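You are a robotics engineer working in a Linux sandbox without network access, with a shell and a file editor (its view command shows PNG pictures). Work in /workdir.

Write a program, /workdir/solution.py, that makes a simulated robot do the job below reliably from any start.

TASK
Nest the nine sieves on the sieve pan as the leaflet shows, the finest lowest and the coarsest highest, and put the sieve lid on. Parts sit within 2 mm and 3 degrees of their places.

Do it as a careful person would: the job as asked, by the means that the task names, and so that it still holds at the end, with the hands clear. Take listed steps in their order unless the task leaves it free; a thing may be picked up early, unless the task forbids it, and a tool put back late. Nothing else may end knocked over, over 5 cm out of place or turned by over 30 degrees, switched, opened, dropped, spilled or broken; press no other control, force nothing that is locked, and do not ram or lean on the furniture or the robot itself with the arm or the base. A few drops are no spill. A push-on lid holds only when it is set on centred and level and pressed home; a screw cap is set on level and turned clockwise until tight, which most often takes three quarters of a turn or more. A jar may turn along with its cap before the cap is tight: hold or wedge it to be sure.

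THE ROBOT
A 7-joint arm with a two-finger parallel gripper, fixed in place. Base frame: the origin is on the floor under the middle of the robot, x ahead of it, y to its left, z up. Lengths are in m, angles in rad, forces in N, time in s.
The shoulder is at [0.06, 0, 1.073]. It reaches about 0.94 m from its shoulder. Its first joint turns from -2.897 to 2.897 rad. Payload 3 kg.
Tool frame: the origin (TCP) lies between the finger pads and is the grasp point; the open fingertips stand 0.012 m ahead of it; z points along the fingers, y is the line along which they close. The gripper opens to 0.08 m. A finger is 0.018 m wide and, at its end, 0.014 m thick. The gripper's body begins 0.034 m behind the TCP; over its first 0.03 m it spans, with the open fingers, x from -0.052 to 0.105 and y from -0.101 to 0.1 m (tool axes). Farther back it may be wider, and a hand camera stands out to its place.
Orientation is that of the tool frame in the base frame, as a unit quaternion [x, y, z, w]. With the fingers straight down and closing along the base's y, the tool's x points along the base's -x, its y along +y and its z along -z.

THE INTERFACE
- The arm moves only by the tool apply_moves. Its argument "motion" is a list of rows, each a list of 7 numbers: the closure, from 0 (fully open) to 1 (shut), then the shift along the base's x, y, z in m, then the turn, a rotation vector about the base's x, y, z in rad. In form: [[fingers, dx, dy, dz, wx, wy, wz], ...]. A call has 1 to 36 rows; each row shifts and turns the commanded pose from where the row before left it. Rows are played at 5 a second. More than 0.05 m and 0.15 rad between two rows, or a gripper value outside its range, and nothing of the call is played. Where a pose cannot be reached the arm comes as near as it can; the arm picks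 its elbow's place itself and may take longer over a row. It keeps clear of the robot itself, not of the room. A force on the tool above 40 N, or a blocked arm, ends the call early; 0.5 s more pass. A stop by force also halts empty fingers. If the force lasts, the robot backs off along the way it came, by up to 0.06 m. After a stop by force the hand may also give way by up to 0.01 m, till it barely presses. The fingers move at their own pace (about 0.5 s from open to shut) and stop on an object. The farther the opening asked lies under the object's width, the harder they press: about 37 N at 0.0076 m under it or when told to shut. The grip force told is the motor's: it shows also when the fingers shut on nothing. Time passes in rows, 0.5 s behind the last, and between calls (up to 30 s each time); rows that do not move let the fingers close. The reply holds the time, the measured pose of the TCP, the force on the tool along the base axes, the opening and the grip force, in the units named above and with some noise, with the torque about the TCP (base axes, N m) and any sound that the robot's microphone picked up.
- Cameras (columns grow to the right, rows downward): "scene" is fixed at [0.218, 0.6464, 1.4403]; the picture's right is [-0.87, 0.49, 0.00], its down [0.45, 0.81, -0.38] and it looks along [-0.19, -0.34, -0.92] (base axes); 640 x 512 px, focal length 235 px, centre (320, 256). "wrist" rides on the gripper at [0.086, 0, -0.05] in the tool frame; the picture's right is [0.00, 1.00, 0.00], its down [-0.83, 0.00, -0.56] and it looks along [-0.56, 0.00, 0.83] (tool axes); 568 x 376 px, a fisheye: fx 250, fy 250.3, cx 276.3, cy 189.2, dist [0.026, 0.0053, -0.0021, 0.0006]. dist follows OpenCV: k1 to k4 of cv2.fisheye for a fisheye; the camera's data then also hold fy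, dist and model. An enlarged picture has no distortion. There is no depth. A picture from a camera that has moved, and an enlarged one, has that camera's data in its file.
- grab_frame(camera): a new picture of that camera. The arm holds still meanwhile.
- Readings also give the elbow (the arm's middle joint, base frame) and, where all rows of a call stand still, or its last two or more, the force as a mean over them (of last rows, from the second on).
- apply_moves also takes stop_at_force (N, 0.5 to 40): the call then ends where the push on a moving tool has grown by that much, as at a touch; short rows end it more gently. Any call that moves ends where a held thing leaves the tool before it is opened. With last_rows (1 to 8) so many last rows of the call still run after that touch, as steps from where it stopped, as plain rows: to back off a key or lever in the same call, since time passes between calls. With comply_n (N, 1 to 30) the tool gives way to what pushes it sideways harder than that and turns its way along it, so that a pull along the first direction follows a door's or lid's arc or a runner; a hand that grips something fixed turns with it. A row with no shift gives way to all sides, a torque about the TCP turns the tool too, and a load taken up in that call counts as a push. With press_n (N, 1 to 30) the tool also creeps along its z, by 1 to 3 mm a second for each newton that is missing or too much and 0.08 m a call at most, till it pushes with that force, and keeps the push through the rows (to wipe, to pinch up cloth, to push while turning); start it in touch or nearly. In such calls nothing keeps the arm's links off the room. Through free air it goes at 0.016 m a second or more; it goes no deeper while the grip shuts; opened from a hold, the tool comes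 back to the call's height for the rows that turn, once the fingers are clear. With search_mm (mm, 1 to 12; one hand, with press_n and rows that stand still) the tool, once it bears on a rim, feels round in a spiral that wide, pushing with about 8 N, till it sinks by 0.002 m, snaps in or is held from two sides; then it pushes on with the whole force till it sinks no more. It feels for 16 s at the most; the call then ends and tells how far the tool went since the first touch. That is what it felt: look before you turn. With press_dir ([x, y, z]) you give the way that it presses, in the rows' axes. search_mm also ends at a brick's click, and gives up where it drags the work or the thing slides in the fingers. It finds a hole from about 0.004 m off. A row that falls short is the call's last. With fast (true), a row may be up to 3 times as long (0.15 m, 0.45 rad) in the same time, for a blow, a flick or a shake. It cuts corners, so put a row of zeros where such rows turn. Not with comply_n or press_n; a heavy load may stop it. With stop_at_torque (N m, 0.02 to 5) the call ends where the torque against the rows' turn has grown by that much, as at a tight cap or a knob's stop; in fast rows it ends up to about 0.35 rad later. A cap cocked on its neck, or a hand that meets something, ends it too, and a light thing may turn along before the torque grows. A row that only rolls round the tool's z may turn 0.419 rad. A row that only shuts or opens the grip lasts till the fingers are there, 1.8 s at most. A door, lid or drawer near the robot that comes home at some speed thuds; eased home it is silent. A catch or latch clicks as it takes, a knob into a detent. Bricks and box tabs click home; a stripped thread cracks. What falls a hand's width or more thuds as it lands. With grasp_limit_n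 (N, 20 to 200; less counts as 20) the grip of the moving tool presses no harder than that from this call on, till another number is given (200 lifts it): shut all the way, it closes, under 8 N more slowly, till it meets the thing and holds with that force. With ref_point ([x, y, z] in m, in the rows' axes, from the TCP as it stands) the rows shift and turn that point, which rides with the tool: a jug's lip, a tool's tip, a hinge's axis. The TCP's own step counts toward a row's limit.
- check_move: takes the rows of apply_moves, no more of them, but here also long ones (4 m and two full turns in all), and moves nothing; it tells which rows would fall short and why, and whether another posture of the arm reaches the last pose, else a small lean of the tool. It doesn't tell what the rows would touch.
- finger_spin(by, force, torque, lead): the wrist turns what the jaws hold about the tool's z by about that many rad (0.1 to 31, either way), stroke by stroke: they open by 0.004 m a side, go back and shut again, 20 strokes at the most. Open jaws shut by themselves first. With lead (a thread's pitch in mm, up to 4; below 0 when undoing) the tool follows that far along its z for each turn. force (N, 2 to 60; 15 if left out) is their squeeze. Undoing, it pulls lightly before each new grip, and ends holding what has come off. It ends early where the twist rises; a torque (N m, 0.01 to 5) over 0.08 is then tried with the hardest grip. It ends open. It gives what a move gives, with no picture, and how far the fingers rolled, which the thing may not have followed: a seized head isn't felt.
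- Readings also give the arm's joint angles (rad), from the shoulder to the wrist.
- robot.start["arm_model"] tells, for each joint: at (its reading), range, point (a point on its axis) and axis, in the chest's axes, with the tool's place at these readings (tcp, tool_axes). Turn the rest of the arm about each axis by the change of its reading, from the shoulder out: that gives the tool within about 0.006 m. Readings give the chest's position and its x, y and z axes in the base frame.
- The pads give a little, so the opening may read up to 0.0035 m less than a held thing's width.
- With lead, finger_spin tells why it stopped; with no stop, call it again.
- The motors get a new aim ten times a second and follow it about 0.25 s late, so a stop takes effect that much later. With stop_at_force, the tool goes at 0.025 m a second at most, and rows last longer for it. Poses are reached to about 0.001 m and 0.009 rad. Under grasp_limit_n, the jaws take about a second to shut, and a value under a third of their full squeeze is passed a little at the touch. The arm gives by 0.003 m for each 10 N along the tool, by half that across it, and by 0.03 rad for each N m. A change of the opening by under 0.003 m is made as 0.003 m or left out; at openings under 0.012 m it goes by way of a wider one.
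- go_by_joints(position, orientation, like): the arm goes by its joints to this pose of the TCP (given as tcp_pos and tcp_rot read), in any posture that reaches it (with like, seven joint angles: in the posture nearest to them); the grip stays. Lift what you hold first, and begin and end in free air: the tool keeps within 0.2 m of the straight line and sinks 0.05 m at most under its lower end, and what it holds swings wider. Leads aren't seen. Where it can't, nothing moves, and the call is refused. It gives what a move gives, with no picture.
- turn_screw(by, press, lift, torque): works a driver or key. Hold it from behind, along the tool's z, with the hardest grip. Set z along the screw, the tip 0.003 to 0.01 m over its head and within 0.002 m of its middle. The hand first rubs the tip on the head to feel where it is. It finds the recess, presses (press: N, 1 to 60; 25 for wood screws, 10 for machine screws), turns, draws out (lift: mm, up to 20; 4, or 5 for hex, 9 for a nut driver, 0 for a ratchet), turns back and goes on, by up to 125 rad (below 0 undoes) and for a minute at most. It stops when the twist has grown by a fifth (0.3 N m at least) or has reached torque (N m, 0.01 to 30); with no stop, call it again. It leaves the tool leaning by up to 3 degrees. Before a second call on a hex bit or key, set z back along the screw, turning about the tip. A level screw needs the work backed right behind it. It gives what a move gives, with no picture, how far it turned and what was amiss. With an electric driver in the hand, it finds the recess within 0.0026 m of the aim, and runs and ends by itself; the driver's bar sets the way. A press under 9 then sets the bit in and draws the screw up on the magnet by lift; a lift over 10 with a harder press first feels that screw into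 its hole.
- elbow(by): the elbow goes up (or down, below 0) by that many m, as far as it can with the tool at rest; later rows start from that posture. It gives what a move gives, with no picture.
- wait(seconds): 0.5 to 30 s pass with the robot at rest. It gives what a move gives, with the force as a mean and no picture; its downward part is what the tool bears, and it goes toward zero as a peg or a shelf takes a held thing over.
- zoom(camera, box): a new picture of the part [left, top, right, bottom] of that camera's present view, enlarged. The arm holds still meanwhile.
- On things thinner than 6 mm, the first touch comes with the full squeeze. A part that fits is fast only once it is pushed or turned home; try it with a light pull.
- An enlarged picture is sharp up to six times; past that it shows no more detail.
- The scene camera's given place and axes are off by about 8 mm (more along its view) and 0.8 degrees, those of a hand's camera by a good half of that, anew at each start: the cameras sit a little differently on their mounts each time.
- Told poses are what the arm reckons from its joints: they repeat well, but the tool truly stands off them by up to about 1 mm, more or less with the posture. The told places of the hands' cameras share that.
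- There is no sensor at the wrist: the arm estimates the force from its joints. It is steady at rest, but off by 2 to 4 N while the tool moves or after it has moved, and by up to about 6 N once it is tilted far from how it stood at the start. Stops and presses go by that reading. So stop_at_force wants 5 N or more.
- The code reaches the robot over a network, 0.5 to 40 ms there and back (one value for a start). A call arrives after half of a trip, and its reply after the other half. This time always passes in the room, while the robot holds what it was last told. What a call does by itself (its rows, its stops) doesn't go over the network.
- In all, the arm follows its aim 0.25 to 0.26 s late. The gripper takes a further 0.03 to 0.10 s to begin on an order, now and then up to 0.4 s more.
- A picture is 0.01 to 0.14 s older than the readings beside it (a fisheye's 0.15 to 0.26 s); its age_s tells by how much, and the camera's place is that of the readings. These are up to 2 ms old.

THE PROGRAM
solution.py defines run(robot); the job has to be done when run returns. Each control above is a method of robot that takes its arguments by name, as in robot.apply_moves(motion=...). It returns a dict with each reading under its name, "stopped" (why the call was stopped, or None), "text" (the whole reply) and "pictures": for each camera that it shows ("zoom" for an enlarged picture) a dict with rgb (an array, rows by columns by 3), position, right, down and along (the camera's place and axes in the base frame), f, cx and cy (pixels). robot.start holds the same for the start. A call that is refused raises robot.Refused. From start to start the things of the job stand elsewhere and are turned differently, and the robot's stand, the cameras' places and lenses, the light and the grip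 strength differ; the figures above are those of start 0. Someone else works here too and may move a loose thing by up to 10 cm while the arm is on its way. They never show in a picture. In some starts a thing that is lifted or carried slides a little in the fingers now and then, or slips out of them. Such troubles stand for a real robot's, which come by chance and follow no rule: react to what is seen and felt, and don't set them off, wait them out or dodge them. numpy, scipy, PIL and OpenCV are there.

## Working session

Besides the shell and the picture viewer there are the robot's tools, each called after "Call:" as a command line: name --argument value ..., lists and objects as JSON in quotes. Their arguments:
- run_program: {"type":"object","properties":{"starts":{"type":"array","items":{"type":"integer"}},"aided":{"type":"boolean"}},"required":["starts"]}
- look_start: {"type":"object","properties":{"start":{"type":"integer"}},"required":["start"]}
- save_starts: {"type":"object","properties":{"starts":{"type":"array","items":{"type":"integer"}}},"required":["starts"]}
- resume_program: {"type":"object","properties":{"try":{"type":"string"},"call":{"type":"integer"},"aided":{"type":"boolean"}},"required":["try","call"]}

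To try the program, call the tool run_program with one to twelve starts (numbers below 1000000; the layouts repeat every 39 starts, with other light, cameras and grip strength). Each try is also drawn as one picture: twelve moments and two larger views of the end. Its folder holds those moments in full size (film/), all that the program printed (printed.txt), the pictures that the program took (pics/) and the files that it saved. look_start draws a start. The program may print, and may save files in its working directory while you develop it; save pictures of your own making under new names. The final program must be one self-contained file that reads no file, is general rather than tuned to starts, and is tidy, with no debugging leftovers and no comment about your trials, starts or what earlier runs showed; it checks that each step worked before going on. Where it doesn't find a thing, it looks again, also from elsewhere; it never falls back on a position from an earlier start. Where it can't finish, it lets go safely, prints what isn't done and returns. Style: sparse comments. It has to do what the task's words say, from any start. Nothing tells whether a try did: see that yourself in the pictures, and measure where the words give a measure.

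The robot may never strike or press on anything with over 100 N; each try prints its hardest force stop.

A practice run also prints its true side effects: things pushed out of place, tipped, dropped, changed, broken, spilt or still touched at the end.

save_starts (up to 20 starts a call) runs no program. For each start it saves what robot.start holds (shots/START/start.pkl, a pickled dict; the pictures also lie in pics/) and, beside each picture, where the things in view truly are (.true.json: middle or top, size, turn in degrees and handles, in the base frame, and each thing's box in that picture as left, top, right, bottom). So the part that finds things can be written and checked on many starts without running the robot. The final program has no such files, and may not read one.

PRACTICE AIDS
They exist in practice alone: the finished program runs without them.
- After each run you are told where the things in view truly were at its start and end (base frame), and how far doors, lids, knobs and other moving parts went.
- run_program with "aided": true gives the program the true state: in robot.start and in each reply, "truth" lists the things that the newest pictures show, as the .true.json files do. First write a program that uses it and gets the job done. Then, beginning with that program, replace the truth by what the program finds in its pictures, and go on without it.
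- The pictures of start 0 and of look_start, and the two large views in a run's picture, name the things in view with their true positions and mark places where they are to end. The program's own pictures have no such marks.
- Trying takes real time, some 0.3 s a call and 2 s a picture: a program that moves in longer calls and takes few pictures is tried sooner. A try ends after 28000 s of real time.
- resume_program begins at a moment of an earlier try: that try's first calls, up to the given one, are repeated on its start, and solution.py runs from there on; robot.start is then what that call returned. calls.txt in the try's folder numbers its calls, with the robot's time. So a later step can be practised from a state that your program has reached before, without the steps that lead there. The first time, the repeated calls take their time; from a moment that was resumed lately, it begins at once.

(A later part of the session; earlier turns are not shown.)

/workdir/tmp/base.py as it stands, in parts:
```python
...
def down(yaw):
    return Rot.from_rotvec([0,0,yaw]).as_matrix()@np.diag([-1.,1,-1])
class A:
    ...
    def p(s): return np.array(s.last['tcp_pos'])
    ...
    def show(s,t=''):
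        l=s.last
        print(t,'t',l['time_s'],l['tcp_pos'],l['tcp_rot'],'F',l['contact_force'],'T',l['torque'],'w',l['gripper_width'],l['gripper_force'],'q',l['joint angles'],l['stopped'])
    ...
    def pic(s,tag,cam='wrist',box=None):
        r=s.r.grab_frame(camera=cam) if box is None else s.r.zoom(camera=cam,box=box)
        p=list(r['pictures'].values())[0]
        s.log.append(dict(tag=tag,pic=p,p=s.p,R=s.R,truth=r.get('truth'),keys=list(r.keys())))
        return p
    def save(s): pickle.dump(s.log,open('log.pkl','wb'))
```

View /workdir/tmp/a.png

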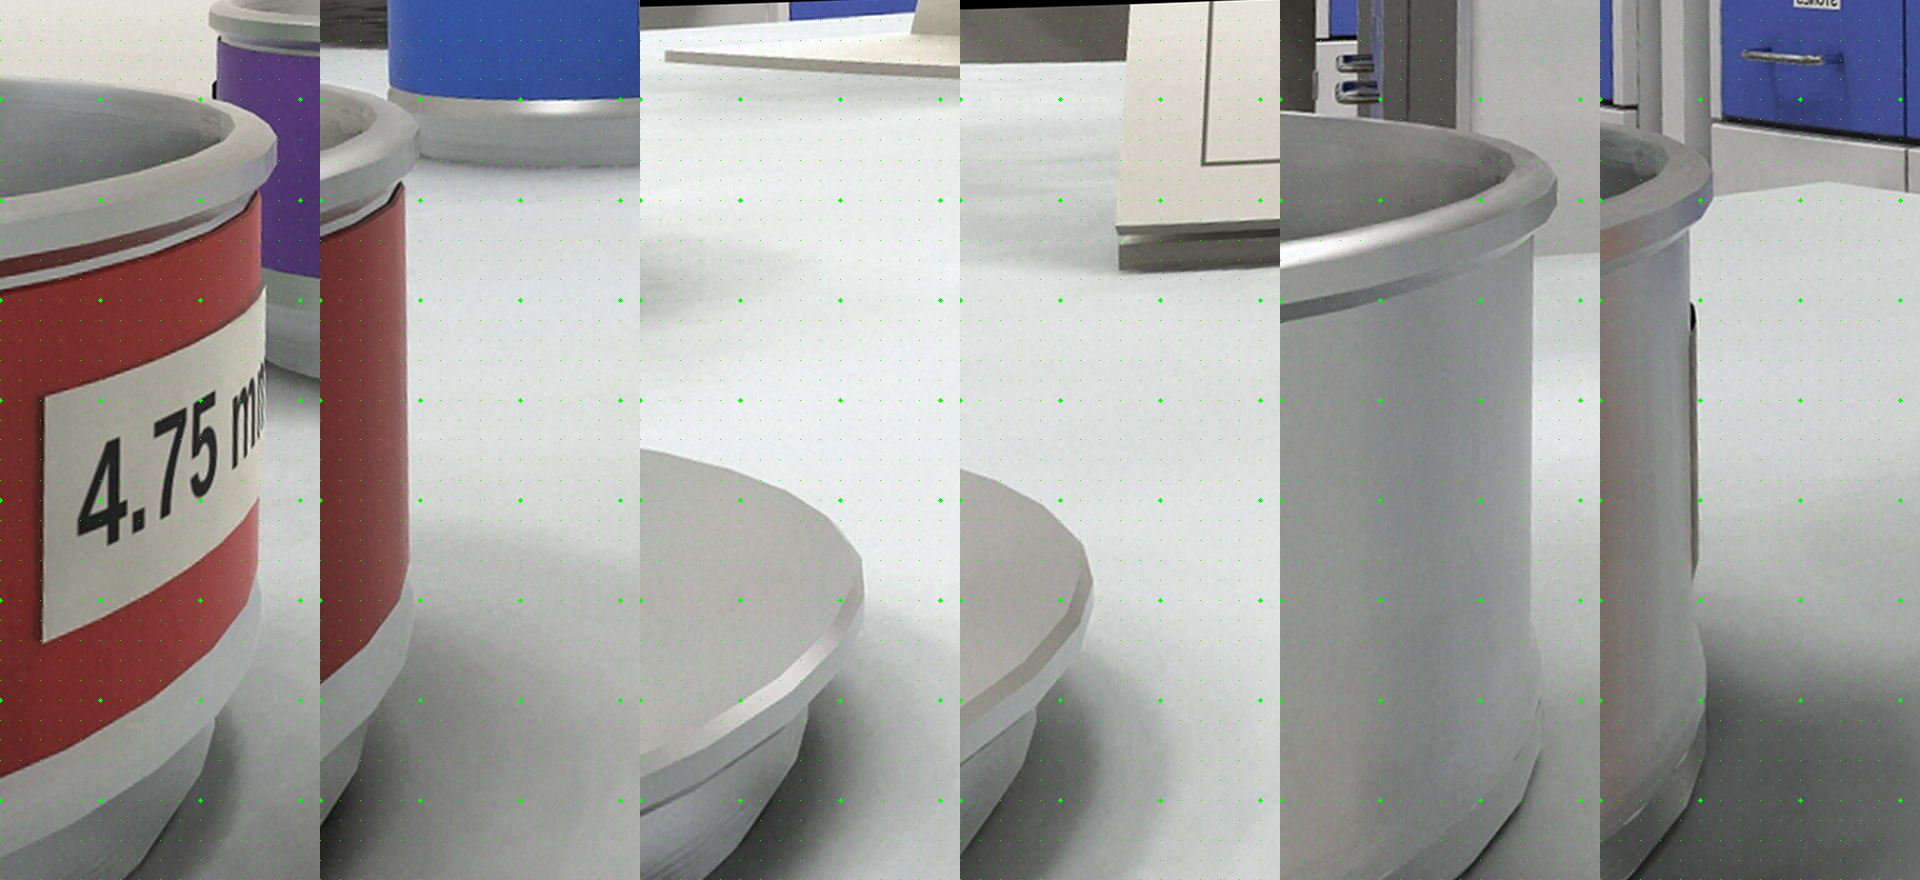

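```bash
cd /workdir; cat > tmp/det0.py <<'E'
import pickle,json,numpy as np,cv2,time
def project(p,X):
    d=X-p['position']; x,y,z=d@p['right'],d@p['down'],d@p['along']
    if 'dist' in p:
        r=np.hypot(x,y)+1e-12; t=np.arctan2(r,z); k=p['dist']; s=t*(1+k[0]*t**2+k[1]*t**4+k[2]*t**6+k[3]*t**8)/r
        return p['cx']+p['f']*x*s,p['cy']+p['fy']*y*s,t<1.05
    z2=np.maximum(z,1e-3)
    return p['cx']+p['f']*x/z2,p['cy']+p['f']*y/z2,z>0.01
RES=0.002
xs=np.arange(-0.4,1.1,RES); ys=np.arange(-0.9,1.1,RES)
def ortho(p,z):
    X=np.stack([*np.meshgrid(xs,ys),np.full((len(ys),len(xs)),z)],-1)
    u,v,ok=project(p,X); h,w=p['rgb'].shape[:2]
    ok&=(u>1)&(u<w-2)&(v>1)&(v<h-2)
    return cv2.remap(p['rgb'],u.astype('f4'),v.astype('f4'),cv2.INTER_CUBIC),ok
def ringscore(im,ok):
    g=cv2.GaussianBlur(im.astype('f4'),(0,0),0.7)
    gx=cv2.Sobel(g,cv2.CV_32F,1,0)/8; gy=cv2.Sobel(g,cv2.CV_32F,0,1)/8
    a=(gx*gx-gy*gy).mean(2); b=(2*gx*gy).mean(2); m=(gx*gx+gy*gy).mean(2)
    a,b,m=[cv2.GaussianBlur(x,(0,0),0.6) for x in (a,b,m)]
    n=ok/(m+9)
    k=np.arange(-24,25)*RES; kx,ky=np.meshgrid(k,k); r=np.hypot(kx,ky); t=np.arctan2(ky,kx)
    w=np.exp(-0.5*((r-0.039)/0.0013)**2); w/=w.sum()
    return cv2.filter2D((a*n).astype('f4'),-1,(w*np.cos(2*t)).astype('f4'))+cv2.filter2D((b*n).astype('f4'),-1,(w*np.sin(2*t)).astype('f4'))
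def peaks(S,th):
    M=cv2.dilate(S,np.ones((45,45),np.uint8))
    j,i=np.nonzero((S==M)&(S>th)); o=np.argsort(-S[j,i])
    return np.c_[xs[i],ys[j],S[j,i]][o]
if __name__=='__main__':
  for s in range(39):
    d=pickle.load(open(f'shots/{s}/start.pkl','rb'))
    T={}
    for cam in ('wrist','scene'):
        for x in json.load(open(f'shots/{s}/pics/000_{cam}.true.json'))['things']:
            if 'sieve' in x['name'] and 'leaf' not in x['name']: T[x['name']]=x['centre'][:2]
    C=np.array(list(T.values()))
    for cam in ('scene','wrist'):
        t=time.time()
        P=peaks(ringscore(*ortho(d['pictures'][cam],0.772)),0.25)
        if not len(P): print(s,cam,'none'); continue
        D=np.linalg.norm(P[:,None,:2]-C[None],axis=2).min(1)
        print(s,cam,'true',np.round(P[D<0.04,2],2).tolist(),'false',np.round(P[D>=0.04,2],2).tolist()[:4],'err %.3f'%np.median(D[D<0.04]) if (D<0.04).any() else '')
E
python3 tmp/det0.py
```

```text
0 scene true [0.87, 0.87, 0.86, 0.86, 0.85, 0.84, 0.84, 0.83, 0.83, 0.8, 0.63] false [0.49, 0.48, 0.47, 0.44] err 0.008
0 wrist true [0.92, 0.92, 0.91, 0.91, 0.9, 0.9, 0.87, 0.87, 0.64, 0.4] false [0.7, 0.49, 0.48, 0.47] err 0.016
1 scene true [0.92, 0.91, 0.91, 0.9, 0.9, 0.89, 0.88, 0.88, 0.86, 0.85, 0.81] false [0.56, 0.49, 0.48, 0.46] err 0.004
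1 wrist true [0.92, 0.92, 0.9, 0.89, 0.85, 0.55, 0.54, 0.41, 0.36, 0.28] false [0.87, 0.78, 0.52, 0.5] err 0.031
2 scene true [0.91, 0.9, 0.89, 0.88, 0.87, 0.85, 0.85, 0.85, 0.85, 0.81, 0.78] false [0.62, 0.61, 0.52, 0.52] err 0.007
2 wrist true [0.96, 0.94, 0.91, 0.9, 0.89, 0.89, 0.88, 0.56] false [0.69, 0.68, 0.59, 0.57] err 0.009
3 scene true [0.88, 0.87, 0.86, 0.85, 0.84, 0.82, 0.82, 0.8, 0.79, 0.78, 0.77] false [0.51, 0.5, 0.49, 0.47] err 0.018
3 wrist true [0.94, 0.93, 0.92, 0.91, 0.9, 0.89, 0.88, 0.88, 0.73, 0.34] false [0.75, 0.57, 0.55, 0.47] err 0.007
4 scene true [0.91, 0.9, 0.9, 0.89, 0.88, 0.88, 0.88, 0.85, 0.84, 0.82, 0.77] false [0.66, 0.52, 0.52, 0.52] err 0.009
4 wrist true [0.95, 0.95, 0.95, 0.94, 0.93, 0.9, 0.9, 0.77] false [0.48, 0.42, 0.41, 0.41] err 0.009
5 scene true [0.89, 0.88, 0.85, 0.84, 0.84, 0.84, 0.83, 0.82, 0.76, 0.74, 0.74] false [0.54, 0.53, 0.53, 0.52] err 0.006
5 wrist true [0.92, 0.92, 0.87, 0.85, 0.81, 0.76, 0.74, 0.73, 0.45, 0.42] false [0.72, 0.66, 0.56, 0.55] err 0.005
6 scene true [0.9, 0.87, 0.86, 0.85, 0.85, 0.85, 0.83, 0.81, 0.79, 0.79, 0.78] false [0.56, 0.54, 0.5, 0.49] err 0.012
6 wrist true [0.94, 0.93, 0.9, 0.9, 0.9, 0.89, 0.88, 0.88, 0.81, 0.65, 0.64] false [0.52, 0.51, 0.48, 0.48] err 0.005
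7 scene true [0.9, 0.89, 0.84, 0.8, 0.79, 0.77, 0.74, 0.73, 0.61, 0.5] false [0.75, 0.64, 0.6, 0.53] err 0.030
7 wrist true [0.96, 0.94, 0.94, 0.91] false [0.68, 0.57, 0.51, 0.48] err 0.009
8 scene true [0.87, 0.87, 0.86, 0.85, 0.85, 0.85, 0.83, 0.83, 0.83, 0.8, 0.77] false [0.57, 0.53, 0.47, 0.47] err 0.012
8 wrist true [0.93, 0.93, 0.93, 0.92, 0.92, 0.9, 0.89, 0.88, 0.88, 0.7] false [0.54, 0.54, 0.52, 0.49] err 0.008
9 scene true [0.89, 0.89, 0.87, 0.87, 0.86, 0.86, 0.84, 0.81, 0.78, 0.76, 0.73] false [0.45, 0.45, 0.42, 0.42] err 0.007
9 wrist true [0.95, 0.93, 0.93, 0.9, 0.89, 0.84, 0.84, 0.79, 0.77] false [0.55, 0.46, 0.42, 0.41] err 0.007
10 scene true [0.91, 0.91, 0.9, 0.89, 0.87, 0.86, 0.85, 0.84, 0.83, 0.82, 0.28] false [0.56, 0.55, 0.51, 0.44] err 0.004
10 wrist true [0.97, 0.95, 0.94, 0.93, 0.91, 0.87, 0.85, 0.77, 0.59] false [0.6, 0.54, 0.54, 0.53] err 0.008
11 scene true [0.93, 0.92, 0.92, 0.91, 0.91, 0.91, 0.89, 0.89, 0.89, 0.65, 0.43] false [0.56, 0.41, 0.4, 0.39] err 0.015
11 wrist true [0.94, 0.94, 0.94, 0.92, 0.92, 0.91, 0.91, 0.89, 0.86, 0.85, 0.6] false [0.5, 0.48, 0.47, 0.47] err 0.007
12 scene true [0.93, 0.9, 0.9, 0.88, 0.87, 0.87, 0.86, 0.86, 0.83, 0.83, 0.78] false [0.55, 0.54, 0.5, 0.5] err 0.005
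12 wrist true [0.96, 0.95, 0.93, 0.93, 0.92, 0.91, 0.86, 0.85, 0.8, 0.48] false [0.67, 0.53, 0.51, 0.5] err 0.006
13 scene true [0.89, 0.87, 0.86, 0.85, 0.85, 0.85, 0.84, 0.83, 0.78, 0.77, 0.77] false [0.55, 0.55, 0.53, 0.52] err 0.006
13 wrist true [0.97, 0.96, 0.96, 0.91, 0.87, 0.65, 0.45, 0.32] false [0.64, 0.6, 0.47, 0.45] err 0.006
14 scene true [0.93, 0.9, 0.87, 0.87, 0.85, 0.85, 0.84, 0.84, 0.83, 0.78, 0.77] false [0.57, 0.56, 0.49, 0.47] err 0.012
14 wrist true [0.94, 0.94, 0.92, 0.92, 0.92, 0.91, 0.91, 0.87, 0.84, 0.82, 0.67] false [0.58, 0.53, 0.52, 0.51] err 0.011
15 scene true [0.86, 0.8, 0.77, 0.77, 0.73, 0.72, 0.7, 0.69, 0.66, 0.51] false [0.72, 0.69, 0.69, 0.67] err 0.030
15 wrist true [0.95, 0.93, 0.92, 0.91, 0.91, 0.91, 0.89, 0.83, 0.54, 0.33] false [0.75, 0.69, 0.5, 0.5] err 0.004
16 scene true [0.91, 0.91, 0.88, 0.87, 0.85, 0.84, 0.83, 0.83, 0.8, 0.8, 0.67] false [0.49, 0.49, 0.48, 0.46] err 0.010
16 wrist true [0.96, 0.94, 0.93, 0.93, 0.92, 0.88, 0.84, 0.83, 0.66, 0.32] false [0.76, 0.62, 0.62, 0.57] err 0.007
17 scene true [0.86, 0.86, 0.85, 0.82, 0.82, 0.8, 0.8, 0.79, 0.78, 0.69] false [0.52, 0.51, 0.5, 0.5] err 0.010
17 wrist true [0.95, 0.94, 0.92, 0.91, 0.88, 0.75, 0.63] false [0.81, 0.69, 0.67, 0.6] err 0.008
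18 scene true [0.92, 0.91, 0.91, 0.9, 0.89, 0.89, 0.86, 0.85, 0.84, 0.83, 0.81] false [0.52, 0.51, 0.49, 0.43] err 0.008
18 wrist true [0.94, 0.93, 0.92, 0.88, 0.87, 0.87, 0.84, 0.77] false [0.52, 0.47, 0.43, 0.42] err 0.015
19 scene true [0.92, 0.86, 0.85, 0.85, 0.85, 0.81, 0.81, 0.79, 0.77, 0.76, 0.67] false [0.55, 0.48, 0.48, 0.48] err 0.006
19 wrist true [0.94, 0.94, 0.92, 0.92, 0.91, 0.9, 0.87, 0.85, 0.72, 0.58, 0.27] false [0.52, 0.46, 0.43, 0.43] err 0.011
20 scene true [0.93, 0.91, 0.91, 0.9, 0.89, 0.88, 0.88, 0.85, 0.84, 0.83, 0.63] false [0.6, 0.57, 0.51, 0.51] err 0.012
20 wrist true [0.96, 0.96, 0.94, 0.92, 0.91, 0.9, 0.88, 0.85, 0.85, 0.84, 0.8] false [0.52, 0.49, 0.47, 0.47] err 0.008
21 scene true [0.9, 0.9, 0.89, 0.89, 0.87, 0.86, 0.86, 0.86, 0.86, 0.84, 0.83] false [0.49, 0.48, 0.46, 0.46] err 0.011
21 wrist true [0.94, 0.93, 0.89, 0.89, 0.89, 0.89, 0.87, 0.86, 0.84, 0.79] false [0.67, 0.51, 0.45, 0.43] err 0.004
22 scene true [0.93, 0.92, 0.91, 0.9, 0.9, 0.9, 0.86, 0.84, 0.82, 0.8, 0.75] false [0.52, 0.48, 0.48, 0.47] err 0.015
22 wrist true [0.95, 0.95, 0.93, 0.9, 0.89, 0.85, 0.8, 0.79, 0.73, 0.65] false [0.66, 0.47, 0.45, 0.42] err 0.013
23 scene true [0.94, 0.92, 0.92, 0.92, 0.91, 0.9, 0.89, 0.89, 0.88, 0.85, 0.77] false [0.49, 0.44, 0.44, 0.41] err 0.005
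23 wrist true [0.95, 0.93, 0.92, 0.91, 0.9, 0.88, 0.88, 0.83, 0.82, 0.61] false [0.82, 0.52, 0.52, 0.49] err 0.020
24 scene true [0.94, 0.92, 0.89, 0.87, 0.83, 0.82, 0.8, 0.76, 0.73, 0.72, 0.59, 0.57] false [0.6, 0.55, 0.53, 0.52] err 0.006
24 wrist true [0.93, 0.92, 0.92, 0.91, 0.9, 0.87, 0.86, 0.85, 0.42, 0.33, 0.3] false [0.45, 0.43, 0.42, 0.41] err 0.006
25 scene true [0.92, 0.92, 0.9, 0.86, 0.85, 0.84, 0.84, 0.83, 0.83, 0.82, 0.66] false [0.53, 0.49, 0.48, 0.47] err 0.005
25 wrist true [0.96, 0.94, 0.93, 0.92, 0.92, 0.92, 0.9, 0.9, 0.84, 0.77, 0.3] false [0.6, 0.59, 0.54, 0.52] err 0.016
26 scene true [0.93, 0.92, 0.91, 0.9, 0.83, 0.82, 0.81, 0.79, 0.78, 0.77, 0.73] false [0.53, 0.53, 0.53, 0.51] err 0.017
26 wrist true [0.96, 0.93, 0.92, 0.92, 0.91, 0.82, 0.71, 0.64, 0.42] false [0.83, 0.7, 0.57, 0.47] err 0.011
27 scene true [0.94, 0.92, 0.91, 0.89, 0.89, 0.89, 0.88, 0.88, 0.88, 0.86, 0.84] false [0.45, 0.42, 0.41, 0.41] err 0.011
27 wrist true [0.95, 0.92, 0.91, 0.9, 0.9, 0.89, 0.88, 0.86, 0.84, 0.67, 0.56] false [0.45, 0.45, 0.42, 0.42] err 0.006
28 scene true [0.95, 0.94, 0.93, 0.92, 0.92, 0.87, 0.87, 0.86, 0.67] false [0.92, 0.9, 0.47, 0.47] err 0.030
28 wrist true [0.95, 0.92, 0.92, 0.91, 0.91, 0.9, 0.89, 0.88, 0.86, 0.85, 0.74] false [0.61, 0.58, 0.56, 0.54] err 0.002
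29 scene true [0.9, 0.89, 0.88, 0.85, 0.84, 0.83, 0.83, 0.83, 0.82, 0.81, 0.56] false [0.55, 0.53, 0.52, 0.51] err 0.012
29 wrist true [0.96, 0.9, 0.9, 0.9, 0.89, 0.87, 0.7, 0.41] false [0.71, 0.62, 0.59, 0.56] err 0.005
30 scene true [0.85, 0.84, 0.83, 0.82, 0.81, 0.8, 0.79, 0.75, 0.75, 0.57, 0.43] false [0.54, 0.53, 0.49, 0.49] err 0.010
30 wrist true [0.96, 0.95, 0.94, 0.92, 0.92, 0.91, 0.9, 0.87, 0.33] false [0.69, 0.55, 0.49, 0.48] err 0.004
31 scene true [0.93, 0.92, 0.92, 0.9, 0.9, 0.87, 0.84, 0.83, 0.82, 0.81, 0.78] false [0.57, 0.44, 0.42, 0.41] err 0.012
31 wrist true [0.95, 0.95, 0.93, 0.92, 0.9, 0.89, 0.87, 0.77, 0.75, 0.48, 0.36] false [0.71, 0.55, 0.5, 0.43] err 0.011
32 scene true [0.91, 0.91, 0.9, 0.9, 0.9, 0.88, 0.88, 0.88, 0.88, 0.87] false [0.7, 0.57, 0.51, 0.45] err 0.007
32 wrist true [0.92, 0.91, 0.9, 0.9, 0.89, 0.88, 0.85, 0.74, 0.38] false [0.56, 0.43, 0.39, 0.39] err 0.012
33 scene true [0.92, 0.9, 0.88, 0.87, 0.86, 0.86, 0.86, 0.85, 0.85, 0.83, 0.71] false [0.59, 0.54, 0.54, 0.53] err 0.015
33 wrist true [0.95, 0.93, 0.92, 0.89, 0.88, 0.88, 0.87, 0.86, 0.85, 0.81] false [0.6, 0.56, 0.55, 0.53] err 0.012
34 scene true [0.95, 0.93, 0.9, 0.9, 0.82, 0.81, 0.77, 0.77, 0.75, 0.66, 0.5] false [0.75, 0.57, 0.55, 0.55] err 0.026
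34 wrist true [0.94, 0.92, 0.91, 0.88, 0.88, 0.88, 0.85, 0.73, 0.72, 0.64, 0.25] false [0.6, 0.57, 0.56, 0.53] err 0.024
35 scene true [0.92, 0.91, 0.91, 0.89, 0.88, 0.88, 0.86, 0.85, 0.85, 0.82, 0.8] false [0.61, 0.59, 0.58, 0.54] err 0.007
35 wrist true [0.96, 0.96, 0.96, 0.95, 0.94, 0.93, 0.86, 0.64, 0.49] false [0.62, 0.59, 0.58, 0.57] err 0.004
36 scene true [0.95, 0.94, 0.92, 0.92, 0.9, 0.89, 0.88, 0.87, 0.87, 0.84, 0.8] false [0.44, 0.43, 0.43, 0.42] err 0.007
36 wrist true [0.95, 0.92, 0.89, 0.89, 0.88, 0.86, 0.84, 0.75, 0.51] false [0.58, 0.54, 0.52, 0.41] err 0.005
37 scene true [0.92, 0.9, 0.88, 0.85, 0.84, 0.82, 0.79, 0.77, 0.7, 0.64, 0.59] false [0.62, 0.6, 0.58, 0.51] err 0.016
37 wrist true [0.97, 0.96, 0.93, 0.75, 0.49, 0.43] false [0.69, 0.47, 0.46, 0.45] err 0.009
38 scene true [0.9, 0.9, 0.88, 0.86, 0.86, 0.85, 0.83, 0.83, 0.83, 0.82, 0.78] false [0.54, 0.52, 0.48, 0.47] err 0.005
38 wrist true [0.96, 0.94, 0.94, 0.93, 0.9, 0.89, 0.83, 0.7, 0.58, 0.29] false [0.71, 0.57, 0.57, 0.56] err 0.003
```

```bash
cd /workdir; cat >> tmp/base.py <<'E'
def proj(p,X):
    d=np.array(X)-p['position']; x,y,z=d@p['right'],d@p['down'],d@p['along']
    if 'dist' not in p: return p['cx']+p['f']*x/z,p['cy']+p['f']*y/z
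    r=np.hypot(x,y); t=np.arctan2(r,z); k=p['dist']; td=t*(1+k[0]*t**2+k[1]*t**4+k[2]*t**6+k[3]*t**8)
    return p['cx']+p['f']*td*x/r,p['cy']+p['fy']*td*y/r
def wrap(a,lo=-np.pi): return (a-lo)%(2*np.pi)+lo
def az(p): return np.arctan2(p[1],p[0]-0.06)
def tool(yaw,tilt=0): return Rot.from_rotvec([0,0,yaw]).as_matrix()@Rot.from_rotvec([0,-tilt,0]).as_matrix()@down(0)
def go(a,p,yaw,tilt=0,g=None):
    if g is not None: a.g=g
    p=np.array(p); p0=a.p; R0=a.R
    y0=np.arctan2(-R0[0,1],R0[1,1]); t0=np.arcsin(-R0[2,0])
    y0=az(p0)+wrap(y0-az(p0),-2.356); y1=az(p)+wrap(yaw-az(p),-2.356)
    n=int(np.ceil(max(np.linalg.norm(p-p0)/0.04,(abs(y1-y0)+abs(tilt-t0))/0.13,1)))
    rows=[];Rp=R0
    for i in range(1,n+1):
        R=tool(y0+(y1-y0)*i/n,t0+(tilt-t0)*i/n)
        rows.append([a.g,*map(float,(p-p0)/n),*map(float,Rot.from_matrix(R@Rp.T).as_rotvec())]);Rp=R
    for i in range(0,n,36): a.last=a.r.apply_moves(motion=rows[i:i+36])
def zoomon(a,tag,c,z0,z1,r=0.05):
    w=dict(a.r.start['pictures']['wrist']); R0=Rot.from_quat(a.r.start['tcp_rot']).as_matrix(); M=a.R@R0.T
    w['position']=a.p+M@(w['position']-a.r.start['tcp_pos'])
    for k in ('right','down','along'): w[k]=M@w[k]
    t=np.linspace(0,6.28,24); X=np.vstack([np.c_[c[0]+r*np.cos(t),c[1]+r*np.sin(t),t*0+z] for z in (z0,z1)])
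    u,v=proj(w,X)
    return a.pic(tag,box=[int(max(u.min(),0)),int(max(v.min(),0)),int(min(u.max(),568)),int(min(v.max(),376))])
E
cat tmp/base.py > solution.py; cat >> solution.py <<'E'
def run(robot):
    a=A(robot)
    T={t['name']:t for t in robot.start['truth']}
    C=np.array([t['centre'] for n,t in T.items() if 'sieve' in n and 'leaf' not in n])
    c=(C.min(0)+C.max(0))/2; c[2]=0; th=az(c); u=np.array([np.cos(th),np.sin(th),0]); v=np.array([-u[1],u[0],0]); Z=np.array([0,0,1.])
    go(a,[a.p[0],a.p[1],1.15],0)
    r=np.hypot(c[0]-0.06,c[1])
    b=c-u*min(0.2,r-0.36)+Z*1.2
    for d in (0*u,0.05*v,0.05*u):
        go(a,b+d,th,0.15); a.pic('stereo'); a.show('stereo')
    for ang,dist in ((-1.57,0.2),(1.57,0.2),(3.14,0.08)):
        y=th+ang; e=np.array([np.cos(y),np.sin(y),0])
        go(a,c-e*dist+Z*1.1,y); p=a.pic('side'); a.show('side')
        x,yy=proj(robot.start['pictures']['scene'],a.p+[0,0,0.12])
        if 0<x<640 and 0<yy<512: a.pic('hand','scene',[int(max(0,x-130)),int(max(0,yy-110)),int(min(640,x+130)),int(min(512,yy+110))])
    for l in a.log:
        for t in l['truth']: T[t['name']]=t
    names=sorted([n for n in T if 'sieve' in n and 'leaf' not in n and 'pan' not in n and 'lid' not in n],key=lambda n:np.hypot(T[n]['centre'][0]-0.06,T[n]['centre'][1]))
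    for n,angs in [('sieve pan',(3.14,1.1,-1.0)),('sieve lid',(-1.0,1.1))]+[(n,(-1.3,0.8,2.9)) for n in names[1:4]]+[(n,(0.,)) for n in names[4:7]]:
        p=np.array(T[n]['centre']); first=True
        for ang in angs:
            y=az(p)+ang; e=np.array([np.cos(y),np.sin(y),0]); q=p-0.015*e; q[2]=0.84
            if first: go(a,[q[0],q[1],0.95],y); first=False
            else: 
                go(a,[a.p[0],a.p[1],0.9],np.arctan2(-a.R[0,1],a.R[1,1])); go(a,[q[0],q[1],0.9],y)
            go(a,q,y); a.show(n)
            zoomon(a,n,p,0.74,0.775)
        a.pic('fish '+n)
        go(a,[a.p[0],a.p[1],0.95],y)
    a.log.append(dict(tag='truth',T=T))
    a.save()
E
```

```text
(no output)
```

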